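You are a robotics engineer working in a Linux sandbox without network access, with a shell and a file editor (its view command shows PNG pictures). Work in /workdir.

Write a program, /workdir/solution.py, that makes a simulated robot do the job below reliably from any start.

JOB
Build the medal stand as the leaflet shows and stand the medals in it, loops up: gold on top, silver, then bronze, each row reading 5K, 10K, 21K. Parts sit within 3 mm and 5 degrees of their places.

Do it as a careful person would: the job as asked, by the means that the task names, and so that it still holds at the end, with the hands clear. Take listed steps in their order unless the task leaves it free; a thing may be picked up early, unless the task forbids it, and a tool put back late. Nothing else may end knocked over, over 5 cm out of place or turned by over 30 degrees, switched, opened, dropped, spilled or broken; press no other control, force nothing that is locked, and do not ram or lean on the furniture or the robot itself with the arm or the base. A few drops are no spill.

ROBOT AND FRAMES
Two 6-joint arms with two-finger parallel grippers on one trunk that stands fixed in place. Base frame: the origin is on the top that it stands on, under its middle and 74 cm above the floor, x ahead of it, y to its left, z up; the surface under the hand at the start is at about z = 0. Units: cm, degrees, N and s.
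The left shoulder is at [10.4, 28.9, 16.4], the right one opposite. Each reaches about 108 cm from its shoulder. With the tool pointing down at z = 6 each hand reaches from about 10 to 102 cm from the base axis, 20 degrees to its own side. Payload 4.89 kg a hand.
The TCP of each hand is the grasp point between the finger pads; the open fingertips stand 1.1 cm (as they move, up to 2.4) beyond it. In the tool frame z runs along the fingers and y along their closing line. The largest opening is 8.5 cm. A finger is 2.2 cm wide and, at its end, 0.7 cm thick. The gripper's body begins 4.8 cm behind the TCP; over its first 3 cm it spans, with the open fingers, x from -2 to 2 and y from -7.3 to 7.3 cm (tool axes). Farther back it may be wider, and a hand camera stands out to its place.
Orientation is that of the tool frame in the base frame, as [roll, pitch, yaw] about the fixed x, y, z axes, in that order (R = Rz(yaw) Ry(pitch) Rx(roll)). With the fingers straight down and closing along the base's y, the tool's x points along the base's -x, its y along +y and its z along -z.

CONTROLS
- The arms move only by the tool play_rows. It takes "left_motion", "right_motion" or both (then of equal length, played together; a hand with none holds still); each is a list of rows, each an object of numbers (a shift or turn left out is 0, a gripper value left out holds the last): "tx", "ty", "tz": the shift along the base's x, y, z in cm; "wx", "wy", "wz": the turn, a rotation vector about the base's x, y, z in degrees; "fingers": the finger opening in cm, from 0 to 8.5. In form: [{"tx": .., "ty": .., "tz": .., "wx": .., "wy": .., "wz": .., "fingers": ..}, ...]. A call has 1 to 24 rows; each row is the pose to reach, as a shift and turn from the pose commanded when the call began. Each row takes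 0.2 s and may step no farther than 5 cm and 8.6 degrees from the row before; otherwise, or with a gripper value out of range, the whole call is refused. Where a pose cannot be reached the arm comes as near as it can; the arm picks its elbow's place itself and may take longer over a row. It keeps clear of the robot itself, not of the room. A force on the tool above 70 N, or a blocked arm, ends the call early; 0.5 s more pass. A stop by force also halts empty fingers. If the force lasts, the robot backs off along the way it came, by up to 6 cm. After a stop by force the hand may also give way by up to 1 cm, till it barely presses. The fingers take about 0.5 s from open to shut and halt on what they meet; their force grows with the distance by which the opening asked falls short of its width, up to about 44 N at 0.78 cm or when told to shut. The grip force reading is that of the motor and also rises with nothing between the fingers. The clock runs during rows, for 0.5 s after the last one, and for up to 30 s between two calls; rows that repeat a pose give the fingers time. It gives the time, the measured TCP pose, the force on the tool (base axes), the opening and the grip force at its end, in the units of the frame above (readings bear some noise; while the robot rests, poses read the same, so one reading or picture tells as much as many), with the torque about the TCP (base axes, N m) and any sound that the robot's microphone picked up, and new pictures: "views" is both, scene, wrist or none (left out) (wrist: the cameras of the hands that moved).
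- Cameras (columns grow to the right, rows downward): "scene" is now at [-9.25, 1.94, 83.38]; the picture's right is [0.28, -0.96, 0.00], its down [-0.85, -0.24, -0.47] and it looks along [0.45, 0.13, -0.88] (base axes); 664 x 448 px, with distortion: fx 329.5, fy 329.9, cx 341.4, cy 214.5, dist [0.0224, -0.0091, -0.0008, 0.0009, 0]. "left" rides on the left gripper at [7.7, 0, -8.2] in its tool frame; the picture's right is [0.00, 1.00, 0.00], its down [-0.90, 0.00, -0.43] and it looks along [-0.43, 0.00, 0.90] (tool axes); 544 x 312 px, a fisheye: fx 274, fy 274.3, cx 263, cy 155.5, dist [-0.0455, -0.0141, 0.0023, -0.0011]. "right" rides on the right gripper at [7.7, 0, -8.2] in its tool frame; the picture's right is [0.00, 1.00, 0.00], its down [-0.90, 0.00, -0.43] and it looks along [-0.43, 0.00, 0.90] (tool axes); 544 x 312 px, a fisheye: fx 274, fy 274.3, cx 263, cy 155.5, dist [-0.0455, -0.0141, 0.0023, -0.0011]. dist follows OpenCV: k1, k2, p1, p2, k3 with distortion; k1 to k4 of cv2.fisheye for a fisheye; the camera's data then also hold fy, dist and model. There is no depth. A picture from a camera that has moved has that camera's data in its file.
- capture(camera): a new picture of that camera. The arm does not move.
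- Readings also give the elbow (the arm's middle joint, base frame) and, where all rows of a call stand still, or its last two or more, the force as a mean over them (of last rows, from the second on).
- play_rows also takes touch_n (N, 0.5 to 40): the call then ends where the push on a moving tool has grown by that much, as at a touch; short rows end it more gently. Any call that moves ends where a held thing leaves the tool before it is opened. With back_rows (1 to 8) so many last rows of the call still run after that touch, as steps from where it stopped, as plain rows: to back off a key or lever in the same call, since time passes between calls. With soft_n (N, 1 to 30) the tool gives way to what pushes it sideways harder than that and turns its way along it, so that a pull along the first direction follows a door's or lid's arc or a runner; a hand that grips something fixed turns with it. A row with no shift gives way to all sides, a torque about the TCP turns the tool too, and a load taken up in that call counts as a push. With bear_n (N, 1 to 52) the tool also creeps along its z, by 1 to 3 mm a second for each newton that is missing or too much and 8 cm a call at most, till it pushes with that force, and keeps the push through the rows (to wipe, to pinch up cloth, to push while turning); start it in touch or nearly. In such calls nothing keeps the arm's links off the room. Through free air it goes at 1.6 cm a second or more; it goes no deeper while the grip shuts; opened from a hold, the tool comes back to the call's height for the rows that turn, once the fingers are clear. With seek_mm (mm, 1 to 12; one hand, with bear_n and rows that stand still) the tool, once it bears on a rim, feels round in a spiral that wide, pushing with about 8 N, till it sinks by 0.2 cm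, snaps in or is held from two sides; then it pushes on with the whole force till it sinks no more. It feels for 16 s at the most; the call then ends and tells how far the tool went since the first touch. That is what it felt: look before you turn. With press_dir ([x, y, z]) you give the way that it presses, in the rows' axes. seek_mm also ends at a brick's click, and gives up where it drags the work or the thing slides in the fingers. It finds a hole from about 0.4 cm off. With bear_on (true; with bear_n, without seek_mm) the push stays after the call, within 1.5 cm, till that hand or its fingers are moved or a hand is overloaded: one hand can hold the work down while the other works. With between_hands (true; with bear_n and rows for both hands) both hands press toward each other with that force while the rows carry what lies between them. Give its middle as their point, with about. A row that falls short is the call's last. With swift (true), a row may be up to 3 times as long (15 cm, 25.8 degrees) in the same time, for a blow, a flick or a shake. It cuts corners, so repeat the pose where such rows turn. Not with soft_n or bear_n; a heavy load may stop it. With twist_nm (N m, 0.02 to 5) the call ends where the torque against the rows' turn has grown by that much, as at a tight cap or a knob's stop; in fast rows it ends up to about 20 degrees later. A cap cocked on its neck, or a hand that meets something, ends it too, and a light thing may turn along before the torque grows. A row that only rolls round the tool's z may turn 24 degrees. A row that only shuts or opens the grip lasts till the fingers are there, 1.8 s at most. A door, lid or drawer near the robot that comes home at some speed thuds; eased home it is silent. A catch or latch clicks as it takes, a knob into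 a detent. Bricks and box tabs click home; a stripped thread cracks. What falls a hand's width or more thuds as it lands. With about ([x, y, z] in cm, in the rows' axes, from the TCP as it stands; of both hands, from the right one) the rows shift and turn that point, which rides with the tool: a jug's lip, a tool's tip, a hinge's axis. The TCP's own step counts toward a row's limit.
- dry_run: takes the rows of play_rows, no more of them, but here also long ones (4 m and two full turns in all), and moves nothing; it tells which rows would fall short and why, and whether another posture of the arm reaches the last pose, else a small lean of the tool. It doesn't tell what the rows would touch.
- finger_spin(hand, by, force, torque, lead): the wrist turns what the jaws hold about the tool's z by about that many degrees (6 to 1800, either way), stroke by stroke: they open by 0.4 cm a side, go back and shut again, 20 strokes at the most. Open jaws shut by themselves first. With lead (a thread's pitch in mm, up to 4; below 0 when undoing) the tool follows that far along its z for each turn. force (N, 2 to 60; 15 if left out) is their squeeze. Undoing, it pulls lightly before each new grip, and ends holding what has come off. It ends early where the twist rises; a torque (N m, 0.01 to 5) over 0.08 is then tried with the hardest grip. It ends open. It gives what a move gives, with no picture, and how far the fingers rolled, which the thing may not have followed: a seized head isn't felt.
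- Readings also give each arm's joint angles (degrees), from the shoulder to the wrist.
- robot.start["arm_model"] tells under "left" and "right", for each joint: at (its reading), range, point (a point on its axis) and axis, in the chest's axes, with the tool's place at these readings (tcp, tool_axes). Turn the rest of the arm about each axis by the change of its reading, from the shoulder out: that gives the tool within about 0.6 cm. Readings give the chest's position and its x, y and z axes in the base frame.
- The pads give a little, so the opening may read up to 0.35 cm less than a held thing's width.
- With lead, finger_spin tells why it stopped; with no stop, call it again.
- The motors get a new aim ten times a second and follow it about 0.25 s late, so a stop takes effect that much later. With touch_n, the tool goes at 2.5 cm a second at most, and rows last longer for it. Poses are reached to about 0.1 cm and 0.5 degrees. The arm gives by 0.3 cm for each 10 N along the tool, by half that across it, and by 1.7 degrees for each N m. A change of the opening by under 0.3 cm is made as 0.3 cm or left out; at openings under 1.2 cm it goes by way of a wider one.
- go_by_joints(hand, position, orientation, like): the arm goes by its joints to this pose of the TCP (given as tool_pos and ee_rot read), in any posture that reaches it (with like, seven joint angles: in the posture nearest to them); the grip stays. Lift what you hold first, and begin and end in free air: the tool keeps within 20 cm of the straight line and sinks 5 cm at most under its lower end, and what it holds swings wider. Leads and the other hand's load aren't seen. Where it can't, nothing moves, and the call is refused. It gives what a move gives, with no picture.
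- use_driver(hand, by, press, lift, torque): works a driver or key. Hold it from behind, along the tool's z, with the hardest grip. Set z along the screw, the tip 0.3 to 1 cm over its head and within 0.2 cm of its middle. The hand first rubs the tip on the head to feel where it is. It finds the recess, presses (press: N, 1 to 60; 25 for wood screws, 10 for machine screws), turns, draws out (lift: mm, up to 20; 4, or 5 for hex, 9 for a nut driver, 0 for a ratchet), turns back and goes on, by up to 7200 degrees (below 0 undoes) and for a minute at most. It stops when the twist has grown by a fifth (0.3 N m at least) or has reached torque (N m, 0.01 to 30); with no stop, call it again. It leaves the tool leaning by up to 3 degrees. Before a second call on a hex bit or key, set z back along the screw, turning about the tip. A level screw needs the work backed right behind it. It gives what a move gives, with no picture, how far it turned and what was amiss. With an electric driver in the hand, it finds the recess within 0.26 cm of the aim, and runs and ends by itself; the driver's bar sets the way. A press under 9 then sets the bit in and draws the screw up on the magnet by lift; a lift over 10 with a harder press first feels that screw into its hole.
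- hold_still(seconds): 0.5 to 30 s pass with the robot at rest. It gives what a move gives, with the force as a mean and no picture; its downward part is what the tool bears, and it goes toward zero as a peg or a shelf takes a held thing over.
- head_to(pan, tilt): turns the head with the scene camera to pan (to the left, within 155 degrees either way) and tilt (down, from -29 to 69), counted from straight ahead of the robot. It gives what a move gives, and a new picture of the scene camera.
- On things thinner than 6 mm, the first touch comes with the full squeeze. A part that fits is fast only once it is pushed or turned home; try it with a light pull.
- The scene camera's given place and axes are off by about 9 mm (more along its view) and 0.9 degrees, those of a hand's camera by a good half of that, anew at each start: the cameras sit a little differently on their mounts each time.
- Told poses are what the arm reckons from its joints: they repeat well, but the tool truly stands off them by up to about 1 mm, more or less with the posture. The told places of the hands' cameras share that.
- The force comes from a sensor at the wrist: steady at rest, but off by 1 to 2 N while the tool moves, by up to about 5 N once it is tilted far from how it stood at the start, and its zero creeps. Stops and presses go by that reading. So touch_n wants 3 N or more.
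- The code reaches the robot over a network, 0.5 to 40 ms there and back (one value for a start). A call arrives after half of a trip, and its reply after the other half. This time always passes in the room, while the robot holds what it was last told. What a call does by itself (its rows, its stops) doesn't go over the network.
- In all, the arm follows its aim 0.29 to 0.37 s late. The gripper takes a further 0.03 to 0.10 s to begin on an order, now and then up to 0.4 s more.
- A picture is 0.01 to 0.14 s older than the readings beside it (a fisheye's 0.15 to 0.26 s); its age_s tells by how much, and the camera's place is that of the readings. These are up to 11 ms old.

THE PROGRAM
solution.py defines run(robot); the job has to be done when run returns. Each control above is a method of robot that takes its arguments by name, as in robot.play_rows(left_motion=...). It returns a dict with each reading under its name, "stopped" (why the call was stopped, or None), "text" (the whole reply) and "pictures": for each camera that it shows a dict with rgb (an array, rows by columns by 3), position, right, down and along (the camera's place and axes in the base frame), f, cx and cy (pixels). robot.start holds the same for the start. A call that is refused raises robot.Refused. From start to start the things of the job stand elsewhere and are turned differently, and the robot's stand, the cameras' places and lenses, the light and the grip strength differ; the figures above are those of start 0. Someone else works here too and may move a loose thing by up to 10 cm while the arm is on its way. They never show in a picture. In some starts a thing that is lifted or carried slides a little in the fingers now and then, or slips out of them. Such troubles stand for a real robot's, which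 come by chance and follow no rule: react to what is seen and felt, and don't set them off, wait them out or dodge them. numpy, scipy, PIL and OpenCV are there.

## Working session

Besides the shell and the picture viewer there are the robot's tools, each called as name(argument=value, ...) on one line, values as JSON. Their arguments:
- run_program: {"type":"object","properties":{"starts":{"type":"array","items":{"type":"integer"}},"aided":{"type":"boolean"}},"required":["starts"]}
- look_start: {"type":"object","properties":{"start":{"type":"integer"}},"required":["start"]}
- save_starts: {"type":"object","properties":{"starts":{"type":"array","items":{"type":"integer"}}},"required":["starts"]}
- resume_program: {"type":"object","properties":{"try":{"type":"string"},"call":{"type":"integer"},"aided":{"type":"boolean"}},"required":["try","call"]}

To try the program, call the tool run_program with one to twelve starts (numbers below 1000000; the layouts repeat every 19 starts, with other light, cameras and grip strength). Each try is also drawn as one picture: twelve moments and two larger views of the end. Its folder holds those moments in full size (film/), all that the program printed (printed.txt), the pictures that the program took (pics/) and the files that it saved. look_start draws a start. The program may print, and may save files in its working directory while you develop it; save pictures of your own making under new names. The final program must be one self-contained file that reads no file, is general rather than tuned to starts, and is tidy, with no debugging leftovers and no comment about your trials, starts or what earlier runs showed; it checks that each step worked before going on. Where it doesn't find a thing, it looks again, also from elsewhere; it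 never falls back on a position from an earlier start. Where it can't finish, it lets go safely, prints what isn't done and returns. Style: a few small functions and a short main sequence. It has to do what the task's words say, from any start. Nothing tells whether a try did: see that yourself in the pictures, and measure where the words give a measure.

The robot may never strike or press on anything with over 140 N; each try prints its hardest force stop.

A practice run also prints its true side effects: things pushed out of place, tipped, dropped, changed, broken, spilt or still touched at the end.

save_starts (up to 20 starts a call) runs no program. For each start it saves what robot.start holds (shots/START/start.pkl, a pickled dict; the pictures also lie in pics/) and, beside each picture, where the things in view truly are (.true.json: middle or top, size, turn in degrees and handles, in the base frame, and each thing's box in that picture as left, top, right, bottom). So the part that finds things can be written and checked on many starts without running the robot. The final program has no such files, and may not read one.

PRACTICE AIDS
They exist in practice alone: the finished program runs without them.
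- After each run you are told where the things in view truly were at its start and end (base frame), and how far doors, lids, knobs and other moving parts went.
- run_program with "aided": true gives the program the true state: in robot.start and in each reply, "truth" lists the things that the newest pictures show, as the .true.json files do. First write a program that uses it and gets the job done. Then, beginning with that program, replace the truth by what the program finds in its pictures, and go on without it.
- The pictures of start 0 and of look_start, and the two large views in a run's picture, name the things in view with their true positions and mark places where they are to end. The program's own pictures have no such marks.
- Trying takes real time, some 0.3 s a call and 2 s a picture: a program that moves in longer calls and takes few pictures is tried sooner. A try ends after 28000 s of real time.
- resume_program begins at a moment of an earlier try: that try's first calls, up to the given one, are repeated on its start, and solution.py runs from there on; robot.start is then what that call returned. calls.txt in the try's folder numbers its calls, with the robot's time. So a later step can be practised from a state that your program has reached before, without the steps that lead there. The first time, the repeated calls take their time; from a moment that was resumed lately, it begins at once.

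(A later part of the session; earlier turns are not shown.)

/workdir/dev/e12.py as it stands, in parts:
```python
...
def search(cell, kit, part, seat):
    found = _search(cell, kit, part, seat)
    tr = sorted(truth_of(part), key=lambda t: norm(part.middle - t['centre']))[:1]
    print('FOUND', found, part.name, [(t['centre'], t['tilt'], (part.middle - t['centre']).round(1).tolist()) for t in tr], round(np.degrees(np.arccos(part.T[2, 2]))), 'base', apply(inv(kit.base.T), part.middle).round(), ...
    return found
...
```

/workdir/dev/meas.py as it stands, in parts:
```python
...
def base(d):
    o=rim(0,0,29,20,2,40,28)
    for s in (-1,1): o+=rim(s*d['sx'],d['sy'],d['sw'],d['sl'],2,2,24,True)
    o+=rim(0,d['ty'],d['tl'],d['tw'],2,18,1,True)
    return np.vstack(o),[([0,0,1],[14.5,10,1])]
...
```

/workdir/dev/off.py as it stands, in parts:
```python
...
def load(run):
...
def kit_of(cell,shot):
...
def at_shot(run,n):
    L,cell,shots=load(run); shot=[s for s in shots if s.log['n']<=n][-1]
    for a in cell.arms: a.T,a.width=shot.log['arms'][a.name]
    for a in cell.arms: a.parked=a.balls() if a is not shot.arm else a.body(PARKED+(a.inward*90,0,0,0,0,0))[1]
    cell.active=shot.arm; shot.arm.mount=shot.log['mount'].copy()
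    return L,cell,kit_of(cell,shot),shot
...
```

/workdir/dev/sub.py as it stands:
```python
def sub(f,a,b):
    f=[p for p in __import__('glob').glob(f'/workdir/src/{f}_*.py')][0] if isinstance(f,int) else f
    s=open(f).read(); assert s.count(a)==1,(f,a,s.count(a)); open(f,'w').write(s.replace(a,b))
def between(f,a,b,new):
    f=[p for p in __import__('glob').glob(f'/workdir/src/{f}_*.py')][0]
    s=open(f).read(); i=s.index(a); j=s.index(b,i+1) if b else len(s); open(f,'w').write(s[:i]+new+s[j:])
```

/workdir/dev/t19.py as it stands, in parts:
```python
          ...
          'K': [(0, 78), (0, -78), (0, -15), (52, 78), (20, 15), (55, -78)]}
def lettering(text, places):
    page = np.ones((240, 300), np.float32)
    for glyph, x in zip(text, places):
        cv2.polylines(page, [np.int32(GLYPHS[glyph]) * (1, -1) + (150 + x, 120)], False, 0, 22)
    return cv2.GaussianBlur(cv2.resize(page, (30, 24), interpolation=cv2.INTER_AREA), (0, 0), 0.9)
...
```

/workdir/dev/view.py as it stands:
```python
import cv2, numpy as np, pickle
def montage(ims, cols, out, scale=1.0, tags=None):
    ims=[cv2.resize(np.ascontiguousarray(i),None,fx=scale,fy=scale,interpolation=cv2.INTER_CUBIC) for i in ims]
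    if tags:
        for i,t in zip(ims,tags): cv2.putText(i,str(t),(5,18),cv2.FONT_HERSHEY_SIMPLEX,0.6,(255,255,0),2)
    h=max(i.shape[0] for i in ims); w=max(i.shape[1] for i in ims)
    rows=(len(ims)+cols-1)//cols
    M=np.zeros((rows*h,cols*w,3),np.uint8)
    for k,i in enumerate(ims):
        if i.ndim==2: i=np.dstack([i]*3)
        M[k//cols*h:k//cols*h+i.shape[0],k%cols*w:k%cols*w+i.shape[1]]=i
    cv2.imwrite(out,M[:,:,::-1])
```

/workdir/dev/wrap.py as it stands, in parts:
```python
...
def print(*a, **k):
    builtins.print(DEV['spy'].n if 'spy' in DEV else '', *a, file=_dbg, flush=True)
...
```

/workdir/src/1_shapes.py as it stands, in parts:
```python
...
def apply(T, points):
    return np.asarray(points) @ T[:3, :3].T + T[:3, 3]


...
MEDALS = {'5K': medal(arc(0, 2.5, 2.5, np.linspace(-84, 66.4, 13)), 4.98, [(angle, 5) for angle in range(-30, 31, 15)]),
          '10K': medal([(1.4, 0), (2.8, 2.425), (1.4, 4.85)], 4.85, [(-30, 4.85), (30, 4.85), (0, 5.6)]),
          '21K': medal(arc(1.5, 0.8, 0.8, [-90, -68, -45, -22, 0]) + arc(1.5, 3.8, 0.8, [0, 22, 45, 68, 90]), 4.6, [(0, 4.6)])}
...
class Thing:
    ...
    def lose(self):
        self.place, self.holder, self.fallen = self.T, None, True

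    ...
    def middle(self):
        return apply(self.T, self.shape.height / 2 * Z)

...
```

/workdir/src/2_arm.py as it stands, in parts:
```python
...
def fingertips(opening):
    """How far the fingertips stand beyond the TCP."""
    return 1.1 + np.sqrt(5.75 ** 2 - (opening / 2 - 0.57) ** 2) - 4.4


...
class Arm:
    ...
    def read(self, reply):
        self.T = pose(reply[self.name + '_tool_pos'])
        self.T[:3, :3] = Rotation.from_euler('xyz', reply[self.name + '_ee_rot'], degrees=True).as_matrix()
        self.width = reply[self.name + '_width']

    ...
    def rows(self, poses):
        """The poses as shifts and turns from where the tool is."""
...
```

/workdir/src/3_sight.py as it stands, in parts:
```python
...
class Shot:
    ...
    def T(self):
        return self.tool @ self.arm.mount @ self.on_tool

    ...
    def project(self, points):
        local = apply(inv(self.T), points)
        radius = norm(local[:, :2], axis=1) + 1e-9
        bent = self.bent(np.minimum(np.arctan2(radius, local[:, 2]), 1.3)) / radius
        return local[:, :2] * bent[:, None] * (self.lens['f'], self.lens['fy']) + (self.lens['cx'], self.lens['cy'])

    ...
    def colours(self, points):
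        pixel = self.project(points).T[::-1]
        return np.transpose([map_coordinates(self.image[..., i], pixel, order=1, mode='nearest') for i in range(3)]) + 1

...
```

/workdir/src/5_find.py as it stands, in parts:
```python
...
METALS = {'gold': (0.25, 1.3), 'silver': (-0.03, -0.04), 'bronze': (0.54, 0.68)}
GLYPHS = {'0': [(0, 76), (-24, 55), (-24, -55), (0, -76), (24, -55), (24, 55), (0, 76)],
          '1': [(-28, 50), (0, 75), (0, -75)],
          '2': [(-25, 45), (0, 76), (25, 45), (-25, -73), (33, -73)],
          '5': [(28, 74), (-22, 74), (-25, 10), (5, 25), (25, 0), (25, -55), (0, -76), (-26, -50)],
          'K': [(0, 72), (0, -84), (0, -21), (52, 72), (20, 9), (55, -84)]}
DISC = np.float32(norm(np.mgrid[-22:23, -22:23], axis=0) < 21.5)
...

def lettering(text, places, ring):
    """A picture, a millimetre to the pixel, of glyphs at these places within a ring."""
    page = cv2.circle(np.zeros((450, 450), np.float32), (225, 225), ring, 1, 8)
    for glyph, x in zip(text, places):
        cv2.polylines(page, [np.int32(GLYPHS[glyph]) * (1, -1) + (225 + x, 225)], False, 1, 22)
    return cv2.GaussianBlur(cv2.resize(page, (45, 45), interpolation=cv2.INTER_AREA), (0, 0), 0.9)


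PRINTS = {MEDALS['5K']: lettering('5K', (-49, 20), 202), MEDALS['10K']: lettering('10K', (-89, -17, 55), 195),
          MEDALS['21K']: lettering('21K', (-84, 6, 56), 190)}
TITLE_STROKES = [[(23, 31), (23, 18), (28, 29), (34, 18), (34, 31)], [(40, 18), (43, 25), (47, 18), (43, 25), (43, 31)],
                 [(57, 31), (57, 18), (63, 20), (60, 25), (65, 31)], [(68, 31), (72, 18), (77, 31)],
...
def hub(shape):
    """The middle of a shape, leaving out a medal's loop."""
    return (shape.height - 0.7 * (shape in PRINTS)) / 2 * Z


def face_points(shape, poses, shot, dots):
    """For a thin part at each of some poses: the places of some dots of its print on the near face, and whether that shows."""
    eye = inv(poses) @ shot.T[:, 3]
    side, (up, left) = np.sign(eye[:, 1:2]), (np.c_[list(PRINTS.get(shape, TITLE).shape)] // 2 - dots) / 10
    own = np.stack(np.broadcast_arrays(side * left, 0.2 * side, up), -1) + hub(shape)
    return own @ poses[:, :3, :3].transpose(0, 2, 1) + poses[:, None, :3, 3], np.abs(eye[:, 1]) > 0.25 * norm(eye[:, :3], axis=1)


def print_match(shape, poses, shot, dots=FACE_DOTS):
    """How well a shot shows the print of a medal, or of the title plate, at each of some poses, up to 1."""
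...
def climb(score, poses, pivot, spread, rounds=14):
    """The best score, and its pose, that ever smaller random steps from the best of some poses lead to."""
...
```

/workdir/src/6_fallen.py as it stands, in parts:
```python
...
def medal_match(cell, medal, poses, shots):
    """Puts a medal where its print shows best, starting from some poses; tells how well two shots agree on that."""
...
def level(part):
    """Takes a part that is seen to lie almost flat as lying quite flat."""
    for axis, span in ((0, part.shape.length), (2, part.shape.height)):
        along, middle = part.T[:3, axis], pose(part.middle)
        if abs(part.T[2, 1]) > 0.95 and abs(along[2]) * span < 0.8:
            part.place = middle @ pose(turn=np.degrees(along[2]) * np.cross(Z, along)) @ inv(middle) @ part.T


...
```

```bash
cd /workdir && cat dev/ev.py; cat > dev/t58.py <<'EOF'
exec(open('/workdir/dev/off.py').read())
import re
run,n=sys.argv[1],int(sys.argv[2])
L,cell,kit,shot=at_shot(run,n)
for k,name,kw,text in L['events']:
    if n-4<=k<=n:
        arm=[a for a in cell.arms if a.name+'_motion' in kw]
        if not arm: continue
        a=arm[0]; g=lambda key:eval(re.search(a.name+'_'+key+r': (\[.*?\]|[\d.]+)',text)[1])
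        a.read({a.name+'_'+q:g(q) for q in('tool_pos','ee_rot','width')})
        tips=apply(a.T,[(x,s*a.width/2,fingertips(a.width)) for x in(-1.1,1.1) for s in(-1,1)])
        print(k,apply(inv(kit.base.T),tips).round(2).tolist(),g('force'),g('torque'),a.width,[l[:150] for l in text.split('\n') if 'stop' in l or 'touch' in l])
print([(t.name,apply(inv(kit.base.T),t.middle).round(1).tolist()) for t in cell.things if t.root is kit.base or norm(t.middle-kit.base.middle)<15])
print((inv(kit.base.T)@a.T).round(2))
EOF
OMP_NUM_THREADS=1 python3 dev/t58.py runs/020_start28 518 | cut -c1-400; OMP_NUM_THREADS=1 python3 dev/t58.py runs/020_start28 568 | cut -c1-400
```

```text
import pickle,sys
L=pickle.load(open(sys.argv[1]+'/log.pkl','rb'))
a,b=int(sys.argv[2]),int(sys.argv[3])
keep=sys.argv[4].split(',') if len(sys.argv)>4 else ['stopped','tool_pos','ee_rot','force','width','joint','Stopped','short']
for n,name,kw,text in L['events']:
    if a<=n<=b:
        arm='left' if 'left_motion' in kw else 'right' if 'right_motion' in kw else ''
        kw={k:({kk:round(vv,2) for kk,vv in v[0].items()},v[1]) if 'motion' in k else v for k,v in kw.items()}
        print(n,name,kw)
        if name!='capture':
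            other='right' if arm=='left' else 'left'
            print('    ',' | '.join(l for l in text.split('\n') if not l.startswith((other,'chest','head')) and 'elbow' not in l))
515 [[5.78, 2.43, 3.53], [-0.02, 0.15, 3.53], [6.51, 0.57, 4.46], [0.71, -1.71, 4.46]] [0.4, 0.9, -0.1] [-0.1, 0.08, -0.04] 6.24 []
516 [[5.89, 2.01, 2.68], [0.11, -0.25, 2.68], [6.62, 0.15, 3.6], [0.84, -2.11, 3.6]] [1.4, 2.3, -1.9] [-0.05, 0.01, -0.1] 6.21 ["stopped in row 10 (left hand): the force on the tool changed by as much as was asked; the commanded pose now lies on the row's line, as far along as t"]
517 [[5.81, 2.04, 2.82], [0.03, -0.22, 2.81], [6.54, 0.18, 3.74], [0.75, -2.08, 3.74]] [1.4, 2.7, -2.4] [-0.03, -0.01, -0.12] 6.21 []
518 [[4.83, 1.46, 2.53], [1.1, 0.01, 2.54], [5.55, -0.39, 3.47], [1.83, -1.84, 3.48]] [0.3, 0.5, -0.9] [-0.07, 0.01, -0.05] 4.0 []
[('base', [-0.0, 0.0, 1.0]), ('side', [11.0, 1.5, 6.1]), ('side', [-11.0, 1.5, 6.1]), ('title plate', [-0.0, -8.5, 2.7]), ('gold 5K medal', [2.8, 0.8, 2.2]), ('rail', [-0.0, -3.5, 5.1])]
[[ 0.33 -0.93  0.15  2.98]
 [-0.84 -0.36 -0.4   0.72]
 [ 0.43  0.   -0.9   5.06]
 [ 0.    0.    0.    1.  ]]
565 [[5.7, 2.43, 3.67], [-0.07, 0.14, 3.67], [6.44, 0.58, 4.61], [0.66, -1.71, 4.62]] [0.6, 0.4, -0.4] [-0.07, 0.08, -0.05] 6.21 []
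566 [[5.89, 2.08, 2.65], [0.11, -0.19, 2.64], [6.62, 0.22, 3.57], [0.84, -2.05, 3.56]] [0.8, 2.0, -0.9] [0.01, 0.03, -0.08] 6.21 ["stopped in row 11 (right hand): the force on the tool changed by as much as was asked; the commanded pose now lies on the row's line, as far along as "]
567 [[5.88, 2.05, 2.95], [0.15, -0.18, 2.93], [6.6, 0.2, 3.88], [0.87, -2.04, 3.86]] [1.0, 4.2, -2.1] [0.11, 0.02, -0.17] 6.15 []
568 [[4.91, 1.45, 2.58], [1.22, 0.01, 2.57], [5.63, -0.41, 3.51], [1.94, -1.85, 3.5]] [0.7, -0.1, -0.1] [0.01, 0.09, -0.05] 3.96 []
[('base', [-0.0, -0.0, 1.0]), ('side', [11.0, 1.5, 6.0]), ('side', [-11.0, 1.5, 6.0]), ('title plate', [-0.0, -8.5, 2.7]), ('gold 5K medal', [2.8, 0.8, 2.3]), ('rail', [-0.0, -3.5, 5.1])]
[[ 0.33 -0.93  0.16  3.07]
 [-0.84 -0.36 -0.39  0.7 ]
 [ 0.42 -0.   -0.91  5.1 ]
 [ 0.    0.    0.    1.  ]]
```

```bash
cd /workdir && cat > dev/t59.py <<'EOF'
exec(open('/workdir/dev/off.py').read())
# rectified faces at the estimated pose
run=sys.argv[1]; rows=[]
L,cell,shots=load(run)
for spec in sys.argv[2:]:
    n,name=spec.split(':'); n=int(n)
    S=[s for s in shots if n-16<=s.log['n']<=n][-4:]
    nxt=S[-1]; kit=kit_of(cell,nxt)
    for s in S: s.arm.mount=s.log['mount']
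    part=[t for t in kit.medals if t.name.startswith(name)][0]; part.lose(); T0=part.T
    key = {'5K': 'round', '10K': 'six sided', '21K': 'square'}; w=name.split()
    print([ (t['centre'],t['tilt'],t['yaw'],t['foot_top_z']) for t in S[-1].log['truth'] if f'{key[w[1]]} {w[0]}' in t['name']])
    for k in range(3):
        m=medal_match(cell,part,T0[None],S); T=part.T
        zz=apply(T,part.shape.edges[:,:3])[:,2]
        print(n,round(m,2),[round(float(print_match(part.shape,T[None],s)[0]),2) for s in S],part.middle.round(2),round(np.degrees(np.arccos(T[2,2]))),T[:3,1].round(2),zz.min().round(2),zz.max().round(2))
    row=[]
    for s in S:
        dots=np.indices((61*2,61*2)).reshape(2,-1)/2-8
        pts,_=face_points(part.shape,T[None],s,dots)
        row.append((255*(np.clip(s.colours(pts[0]),0,255)/255)**0.6).astype(np.uint8).reshape(122,122,3))
    for s in S:
        c=s.project([part.middle])[0]; row.append(cv2.resize((255*(cv2.getRectSubPix(s.lens['rgb'],(110,110),tuple(map(float,c)))/255)**0.6).astype(np.uint8),(122,122)))
    row+=[np.zeros((122,122,3),np.uint8)]*(8-len(row))
    row.append(np.dstack([cv2.resize(np.pad(255-255*PRINTS[part.shape],8,constant_values=255),(122,122)).astype(np.uint8)]*3))
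    rows.append(np.hstack(row))
cv2.imwrite('pics/m.png',np.vstack(rows)[...,::-1])
EOF
OMP_NUM_THREADS=1 python3 dev/t59.py runs/020_start7 "646:silver 5K" "804:silver 5K" "921:bronze 5K" "975:bronze 5K" | cut -c1-200
```

```text
[([32.8, -7.4, 0.6], 82, -12.0, [0.0, 1.2])]
646 0.83 [0.85, 0.81, 0.74, 0.72] [32.78 -7.35  0.64] 79 [-0.01 -0.19 -0.98] -0.1 1.41
646 0.83 [0.84, 0.81, 0.75, 0.72] [32.78 -7.36  0.64] 79 [-0.   -0.19 -0.98] -0.08 1.39
646 0.82 [0.84, 0.81, 0.75, 0.73] [32.78 -7.36  0.63] 80 [-0.02 -0.18 -0.98] -0.07 1.36
[([33.8, -8.1, 0.6], 85, -20.0, [-0.1, 1.3])]
804 0.85 [0.85, 0.86, 0.79, 0.71] [33.82 -8.1   0.68] 80 [-0.16 -0.13 -0.98] -0.09 1.47
804 0.85 [0.84, 0.87, 0.79, 0.7] [33.82 -8.09  0.67] 79 [-0.16 -0.14 -0.98] -0.12 1.49
804 0.85 [0.84, 0.87, 0.79, 0.71] [33.82 -8.09  0.68] 79 [-0.16 -0.14 -0.98] -0.12 1.5
[([30.3, -1.9, 1.5], 62, -163.0, [-0.2, 3.2])]
921 0.78 [-0.0, -0.0, 0.77, 0.78] [30.41 -1.85  1.62] 42 [-0.21  0.72 -0.66] -0.64 3.93
921 0.0 [-0.16, -0.15, 0.75, 0.85] [30.41 -1.84  1.41] 78 [-0.09  0.19 -0.98] 0.61 2.23
921 0.8 [-0.16, -0.14, 0.75, 0.84] [30.42 -1.9   1.49] 77 [-0.09  0.2  -0.98] 0.67 2.33
[([30.0, -2.2, 1.4], 64, -162.0, [-0.2, 3.1])]
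975 0.84 [0.05, 0.04, 0.82, 0.86] [30.05 -2.04  1.23] 77 [-0.09  0.2  -0.98] 0.41 2.06
975 0.84 [0.04, 0.05, 0.82, 0.85] [30.07 -2.03  1.24] 75 [-0.1   0.23 -0.97] 0.32 2.17
975 0.81 [0.1, 0.2, 0.85, 0.77] [30.05 -2.05  1.43] 47 [-0.26  0.63 -0.73] -0.65 3.53
```

View /workdir/pics/m.png

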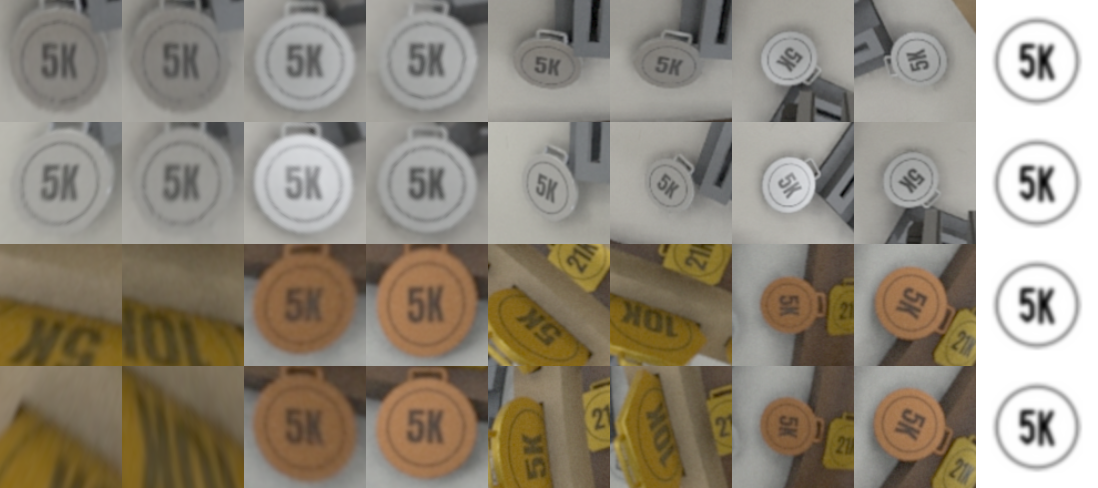

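```bash
cd /workdir && cat > dev/t60.py <<'EOF'
exec(open('/workdir/dev/off.py').read())
acc=collections.defaultdict(list)
for run,specs in (('020_start28',["368:gold 5K","505:gold 5K","556:gold 5K","1413:bronze 21K"]),('020_start29',["384:gold 5K","570:gold 10K","617:gold 10K","757:gold 21K","892:silver 21K"])):
  L,cell,shots=load('runs/'+run)
  for spec in specs:
    n,name=spec.split(':'); n=int(n)
    S=[s for s in shots if n-16<=s.log['n']<=n][-4:]
    kit=kit_of(cell,S[-1])
    for s in S: s.arm.mount=s.log['mount']
    part=[t for t in kit.medals if t.name.startswith(name)][0]; part.lose(); medal_match(cell,part,part.T[None],S); print(spec,part.T[2,:3].round(3),part.middle); level(part)
    for s in S:
        m,T=climb(lambda P:print_match(part.shape,P,s),part.T[None],hub(part.shape),(0.1,0,0.1,0,2,0))
        if m<0.7: continue
        dots=np.indices((610,610)).reshape(2,-1)/10-8-0.5
        pts,_=face_points(part.shape,T[None],s,dots)
        im=np.log(s.colours(pts[0]).sum(1)).reshape(610,610); acc[name.split()[1]].append((im-im[150:450,150:450].mean())/im[150:450,150:450].std())
out=[]
for k,v in acc.items():
    m=np.mean(v,0); np.save(f'/tmp/print{k}.npy',m); print(k,len(v))
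    im=np.dstack([np.clip(170+50*m,0,255)]*3).astype(np.uint8)
    page=cv2.resize(np.pad(PRINTS[MEDALS[k]],8),(610,610),interpolation=cv2.INTER_CUBIC)
    cv2.drawContours(im,cv2.findContours(np.uint8(page>0.33),cv2.RETR_LIST,cv2.CHAIN_APPROX_NONE)[0],-1,(0,0,255),1)
    out.append(im)
    for a in range(0,360,30):
        r=np.arange(160,225); p=map_coordinates(m,[305-r*np.sin(np.radians(a)),305+r*np.cos(np.radians(a))],order=1); print(a,r[p.argmin()],end='; ')
    print()
cv2.imwrite('pics/m.png',cv2.resize(np.hstack(out),None,fx=0.7,fy=0.7,interpolation=cv2.INTER_AREA))
EOF
OMP_NUM_THREADS=1 python3 dev/t60.py | cut -c1-200
```

```text
368:gold 5K [-0.024 -0.995 -0.099] [25.865 -5.408  2.218]
505:gold 5K [ 0.025 -0.996  0.085] [25.851 -5.474  2.302]
556:gold 5K [ 0.043 -0.994  0.097] [25.819 -5.473  2.381]
1413:bronze 21K [-0.016 -1.     0.015] [ 23.53  -12.004   2.209]
384:gold 5K [-0.035 -0.996  0.078] [32.463 -4.103  0.367]
570:gold 10K [-0.004 -0.999 -0.045] [25.683  3.738  2.305]
617:gold 10K [ 0.008 -0.999 -0.054] [25.64   3.803  2.263]
757:gold 21K [ 0.016 -1.    -0.005] [39.604 -8.53   0.268]
892:silver 21K [ 0.016 -1.    -0.002] [28.69  -3.091  0.269]
5K 12
0 185; 30 183; 60 184; 90 185; 120 186; 150 189; 180 193; 210 194; 240 194; 270 192; 300 190; 330 187; 
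21K 10
0 185; 30 186; 60 187; 90 187; 120 189; 150 191; 180 191; 210 192; 240 192; 270 190; 300 189; 330 186; 
10K 4
0 191; 30 187; 60 188; 90 189; 120 186; 150 188; 180 191; 210 224; 240 224; 270 191; 300 191; 330 189; 
```

View /workdir/pics/m.png

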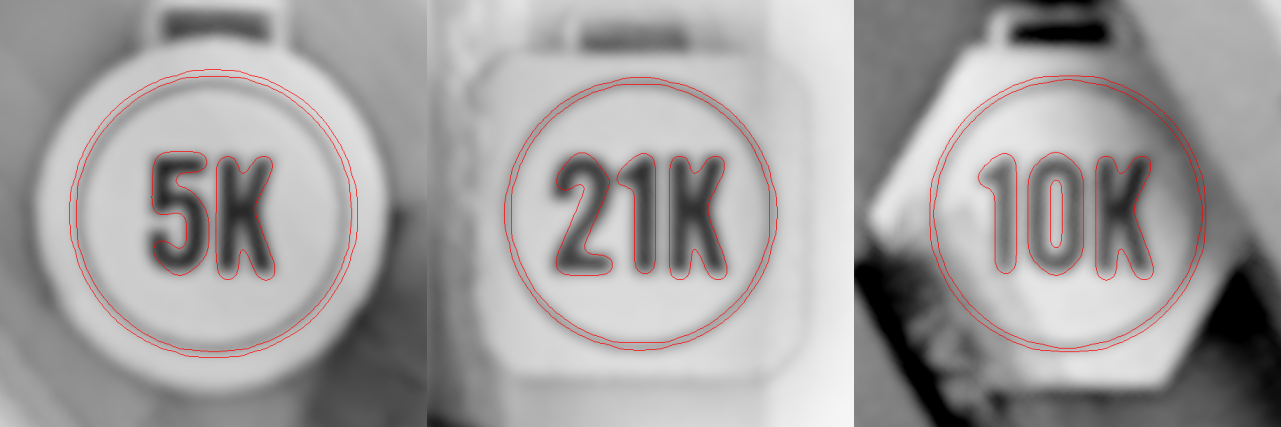

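```bash
cd /workdir && cat > dev/t61.py <<'EOF'
exec(open('/workdir/dev/off.py').read())
obs={}
for k in MEDALS:
    m=np.load(f'/tmp/print{k}.npy').astype(np.float32)
    ink=cv2.morphologyEx(m,cv2.MORPH_BLACKHAT,cv2.getStructuringElement(cv2.MORPH_ELLIPSE,(71,71)))
    a=np.radians(np.arange(0,360,3))
    best=max((map_coordinates(ink,[305+dy+r*np.sin(a),305+dx+r*np.cos(a)],order=1).mean(),dx,dy,r) for dx in range(-8,9) for dy in range(-8,9) for r in range(184,196))
    print(k,best); _,dx,dy,r=best
    obs[k]=cv2.resize(ink[80+dy:530+dy,80+dx:530+dx],(45,45),interpolation=cv2.INTER_AREA)
P={'5K':[-49,20],'10K':[-89,-17,55],'21K':[-84,6,56]}
GL={k:np.array(v) for k,v in GLYPHS.items()}; GLYPHS.update(GL)
def sc(): return [np.corrcoef(lettering(k,P[k],189)[DISC>0],obs[k][DISC>0])[0,1] for k in P]
print(sc())
for it in range(4):
    for arr in list(P.values())+[p for g in GL.values() for p in g]*(it>0):
        for i in range(len(arr)):
            for d in (2,-2):
                for _ in range(3):
                    b=sum(sc()); arr[i]+=d
                    if sum(sc())<=b+3e-4: arr[i]-=d; break
    print(sc())
print(P,{k:list(map(tuple,v.tolist())) for k,v in GL.items()})
cv2.imwrite('pics/m.png',cv2.resize(np.vstack([np.hstack([255*lettering(k,P[k],189) for k in P]),np.hstack([255*obs[k]/obs[k].max() for k in P])]),None,fx=4,fy=4))
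EOF
OMP_NUM_THREADS=1 python3 dev/t61.py | cut -c1-600
```

```text
5K (np.float32(0.79483896), -3, 4, 189)
10K (np.float32(0.5456422), -1, 2, 189)
21K (np.float32(0.847721), -3, 1, 189)
[np.float64(0.9086870930577251), np.float64(0.9055050052862247), np.float64(0.896754949638514)]
[np.float64(0.9290782405538556), np.float64(0.9118905856815748), np.float64(0.9281575970146198)]
[np.float64(0.9524451320585945), np.float64(0.9231417778987845), np.float64(0.9556377554100063)]
[np.float64(0.9597233358675327), np.float64(0.9255880008737986), np.float64(0.9620068358840433)]
[np.float64(0.961615854785883), np.float64(0.925861641952393), np.float64(0.9649701691778266)]
{'5K': [-49, 24], '10K': [-89, -17, 57], '21K': [-78, 8, 60]} {'0': [(0, 76), (-26, 55), (-26, -55), (2, -76), (28, -55), (28, 55), (0, 76)], '1': [(-26, 52), (2, 71), (0, -75)], '2': [(-37, 37), (0, 76), (33, 41), (-33, -73), (33, -69)], '5': [(34, 74), (-22, 74), (-25, 12), (11, 31), (29, 0), (23, -55), (0, -72), (-32, -38)], 'K': [(0, 72), (0, -70), (0, -21), (54, 74), (24, 15), (55, -78)]}[ WARN:0@1.387] global loadsave.cpp:1063 imwrite_ Unsupported depth image for selected encoder is fallbacked to CV_8U.
```

View /workdir/pics/m.png

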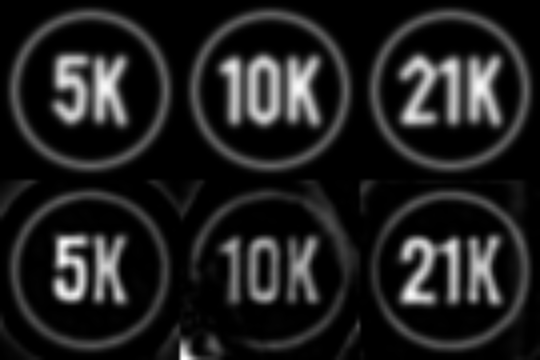

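```bash
cd /workdir && python3 - <<'EOF'
exec(open('/workdir/dev/sub.py').read())
between(5,"GLYPHS = ","DISC = ","""GLYPHS = {'0': [(0, 76), (-26, 55), (-26, -55), (2, -76), (28, -55), (28, 55), (0, 76)],
          '1': [(-26, 52), (2, 71), (0, -75)],
          '2': [(-37, 37), (0, 76), (33, 41), (-33, -73), (33, -69)],
          '5': [(34, 74), (-22, 74), (-25, 12), (11, 31), (29, 0), (23, -55), (0, -72), (-32, -38)],
          'K': [(0, 72), (0, -70), (0, -21), (54, 74), (24, 15), (55, -78)]}
""")
sub(5,"def lettering(text, places, ring):","def lettering(text, places):")
sub(5,"(225, 225), ring, 1, 8)","(225, 225), 189, 1, 8)")
between(5,"PRINTS = {","TITLE_STROKES = ","PRINTS = {MEDALS[race]: lettering(race, places) for race, places in zip(MEDALS, ((-49, 24), (-89, -17, 57), (-78, 8, 60)))}\n")
EOF
OMP_NUM_THREADS=1 python3 dev/t59.py runs/020_start7 "646:silver 5K" "804:silver 5K" "921:bronze 5K" "975:bronze 5K" | cut -c1-200; OMP_NUM_THREADS=1 python3 dev/t60.py | cut -c1-200
```

```text
[([32.8, -7.4, 0.6], 82, -12.0, [0.0, 1.2])]
646 0.93 [0.91, 0.88, 0.92, 0.94] [32.81 -7.35  0.63] 82 [-0.03 -0.13 -0.99] 0.06 1.21
646 0.94 [0.9, 0.86, 0.94, 0.94] [32.8  -7.34  0.63] 82 [-0.02 -0.13 -0.99] 0.06 1.21
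646 0.93 [0.91, 0.88, 0.94, 0.93] [32.81 -7.33  0.63] 83 [-0.02 -0.12 -0.99] 0.08 1.19
[([33.8, -8.1, 0.6], 85, -20.0, [-0.1, 1.3])]
804 0.95 [0.95, 0.94, 0.94, 0.93] [33.86 -8.05  0.6 ] 85 [-0.13 -0.05 -0.99] 0.04 1.14
804 0.95 [0.95, 0.94, 0.94, 0.93] [33.86 -8.05  0.6 ] 86 [-0.12 -0.04 -0.99] 0.05 1.11
804 0.94 [0.95, 0.94, 0.94, 0.93] [33.86 -8.03  0.61] 85 [-0.13 -0.04 -0.99] 0.06 1.14
[([30.3, -1.9, 1.5], 62, -163.0, [-0.2, 3.2])]
921 0.9 [-0.14, -0.15, 0.87, 0.93] [30.4  -1.93  1.59] 62 [-0.09  0.46 -0.88] 0.08 3.15
921 0.9 [-0.13, -0.14, 0.87, 0.93] [30.4  -1.94  1.61] 61 [-0.08  0.48 -0.87] 0.06 3.22
921 0.9 [-0.14, -0.14, 0.87, 0.93] [30.4  -1.93  1.61] 62 [-0.09  0.47 -0.88] 0.08 3.19
[([30.0, -2.2, 1.4], 64, -162.0, [-0.2, 3.1])]
975 0.92 [0.11, 0.07, 0.92, 0.92] [30.07 -2.16  1.47] 63 [-0.06  0.46 -0.89] -0.02 3.02
975 0.92 [0.09, 0.11, 0.92, 0.92] [30.06 -2.14  1.44] 62 [-0.1   0.47 -0.88] -0.09 3.02
975 0.92 [0.1, 0.08, 0.92, 0.92] [30.06 -2.14  1.46] 63 [-0.04  0.46 -0.89] -0.02 3.01
368:gold 5K [-0.019 -1.    -0.003] [25.84  -5.462  2.293]
505:gold 5K [ 0.    -1.     0.007] [25.844 -5.496  2.301]
556:gold 5K [ 0.011 -1.    -0.021] [25.81  -5.515  2.353]
1413:bronze 21K [-0.021 -1.    -0.018] [ 23.548 -12.038   2.206]
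384:gold 5K [-0.003 -1.    -0.016] [32.404 -4.106  0.336]
570:gold 10K [-0.015 -1.    -0.005] [25.678  3.713  2.316]
617:gold 10K [-0.009 -1.    -0.013] [25.654  3.755  2.311]
757:gold 21K [-0.012 -1.     0.006] [39.561 -8.495  0.269]
892:silver 21K [-0.003 -1.     0.005] [28.684 -3.056  0.272]
5K 12
0 189; 30 187; 60 189; 90 187; 120 186; 150 186; 180 189; 210 188; 240 188; 270 189; 300 190; 330 190; 
21K 10
0 189; 30 189; 60 190; 90 188; 120 186; 150 188; 180 188; 210 189; 240 190; 270 190; 300 191; 330 190; 
10K 4
0 191; 30 189; 60 189; 90 190; 120 185; 150 187; 180 190; 210 224; 240 224; 270 190; 300 189; 330 189; 
```

```bash
cd /workdir && f(){ awk -v a=$2 -v b=$3 '$1>=a && $1<=b' runs/020_start$1/dbg.txt | grep -E "wide|close" | sed 's/  */ /g' | cut -c1-250; }; f 30 647 780; echo; f 30 961 1060; echo;  f 28 993 1261 | cut -c1-150; cat > dev/t62.py <<'EOF'
exec(open('/workdir/dev/off.py').read())
rows=[]; last=None
for spec in sys.argv[1:]:
    run,a,p=spec.split(':')
    if run!=last: L,cell,shots=load('runs/'+run); last=run
    S=[s for s in shots if int(a)<=s.log['n']][:10]; row=[]
    for s in S:
        s.arm.mount=s.log['mount']; c=s.project([eval(p)])[0]
        im=cv2.resize((255*(cv2.getRectSubPix(s.lens['rgb'],(90,90),tuple(map(float,c)))/255)**0.6).astype(np.uint8),(130,130)); cv2.putText(im,str(s.log['n']),(2,12),0,0.4,(255,0,0)); row.append(im)
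    rows.append(np.hstack(row))
cv2.imwrite('pics/m.png',np.vstack(rows)[...,::-1])
EOF
OMP_NUM_THREADS=1 python3 dev/t62.py "020_start30:650:(35.2,7.3,4.6)" "020_start30:965:(30.7,-25.8,3.2)" "020_start28:997:(23.4,-12.7,3.4)"
```

```text
673 wide 5 [(0.0, [34.3, 11.3, 22.4]), (0.0, [31.8, 12.8, 4.4]), (0.0, [25.4, -18.8, -0.2]), (0.55, [41.2, 16.1, 11.4]), (0.0, [44.4, 0.4, 14.3]), (0.48, [36.0, 19.4, 13.3]), (0.0, [40.0, 8.7, 13.0]), (0.0, [45.4, 0.2, 0.0]), (0.0, [38.9, 12.3, 8.0])
686 close 4 0.0 [41.3 18.3 10.09] [0.97 0.16 0.17]
701 close 4 0.0 [38.25 17.5 11.89] [-0.71 -0.18 -0.68]
719 wide 5 [(0.39, [33.8, 12.3, 22.0]), (0.0, [33.3, 15.8, 6.5]), (0.0, [26.2, -18.9, -0.2]), (0.57, [35.7, -4.8, 6.0]), (0.48, [43.8, 21.4, 6.8]), (0.54, [40.3, 16.8, 11.1]), (0.56, [29.8, 16.4, 3.8]), (0.49, [40.0, 1.0, 9.8]), (0.54, [33.6, 0.7, 6.
735 close 4 0.37 [35.68 -2.43 7.58] [0.97 0.04 0.24]
753 close 4 0.39 [30.5 18.02 5.97] [-0.25 0.1 0.96]
772 wide 5 [(0.0, [32.3, 10.5, 21.4]), (0.0, [32.8, 14.7, 4.1]), (0.0, [25.1, -21.7, 0.4]), (0.0, [33.6, -26.4, -5.2]), (0.55, [32.8, -1.2, 7.9]), (0.0, [34.4, -52.6, 15.5]), (0.51, [39.4, -7.5, 12.6]), (0.47, [30.6, -7.1, 13.6]), (0.5, [25.5, -1.8, 

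992 wide 5 [(0.0, [31.7, -25.0, 19.4]), (0.0, [31.3, 7.8, 4.3]), (0.0, [30.0, -25.4, 0.8]), (0.53, [34.4, 1.9, 3.3]), (0.55, [37.0, -5.1, 10.6]), (0.0, [28.8, 16.2, 5.7]), (0.59, [34.4, 9.9, -1.6]), (0.5, [43.3, -0.0, 0.1]), (0.0, [29.5, -28.3, 17.7]
1010 close 4 0.35 [36.2 8.6 0.39] [-0.06 0.12 0.99]
1028 close 4 0.38 [38.93 -3.42 9.88] [-0.61 -0.26 -0.75]
1049 wide 5 [(0.0, [30.2, -23.8, 18.6]), (0.48, [33.1, 9.9, 5.0]), (0.0, [32.0, -23.5, 1.6]), (0.52, [43.1, 21.5, 6.4]), (0.46, [41.7, 2.7, 13.2]), (0.0, [31.9, -3.4, 0.8]), (0.0, [31.8, 13.7, -2.6]), (0.0, [52.1, 26.2, -2.2]), (0.0, [27.5, -8.7, -9.

1028 wide 5 [(0.0, [29.4, -10.1, 19.7]), (0.4, [30.2, -10.9, 5.3]), (0.0, [24.8, -23.6, 0.4]), (0.31, [25.7, 5.1, -0.4]), (0.5, [22.9, -10.5, 5.1]), (
1045 close 4 0.51 [ 23.39 -12.6 3.47] [-0.54 -0.84 0.09]
1063 close 4 0.54 [ 23.38 -12.63 3.49] [-0.54 -0.84 0.05]
1080 wide 5 [(0.0, [29.4, -12.7, 21.4]), (0.0, [28.0, -10.9, 5.2]), (0.0, [25.3, -25.2, 0.2]), (0.76, [26.1, -12.9, 3.3]), (0.76, [26.1, -12.9, 3.4]),
1097 close 4 0.44 [ 23.4 -12.58 3.49] [-0.51 -0.86 0.05]
1115 close 4 0.44 [ 23.54 -12.6 3.4 ] [-0.53 -0.84 -0.15]
1136 wide 5 [(0.0, [29.6, -10.6, 21.3]), (0.0, [28.8, -9.9, 4.5]), (0.0, [26.2, -22.9, 0.5]), (0.55, [32.4, -1.4, 8.7]), (0.5, [12.4, -9.2, -0.3]), (0
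1153 close 4 0.51 [ 23.37 -12.65 3.5 ] [-0.55 -0.83 0.06]
1167 close 4 0.25 [34.98 -2.95 9.6 ] [-0.87 0.07 0.48]
1185 wide 5 [(0.0, [29.2, -9.7, 20.9]), (0.0, [28.2, -8.5, 5.9]), (0.0, [25.4, -23.3, 0.6]), (0.53, [34.5, 2.0, 7.8]), (0.47, [37.4, -4.4, 10.4]), (0.
1198 close 4 0.0 [35.5 1.13 10.65] [ 0.35 -0.1 0.93]
1211 close 4 0.0 [39.77 -4.27 11.11] [ 0.89 -0.19 0.4 ]
1228 wide 5 [(0.0, [30.1, -9.8, 21.1]), (0.4, [29.5, -10.4, 4.7]), (0.0, [26.0, -24.0, 1.4]), (0.53, [13.7, -3.6, 7.2]), (0.54, [10.5, 2.8, 2.1]), (0.
1245 close 4 0.48 [ 23.46 -12.6 3.42] [-0.55 -0.84 -0.04]
1261 close 4 0.56 [ 23.43 -12.63 3.47] [-0.54 -0.84 -0.02]
```

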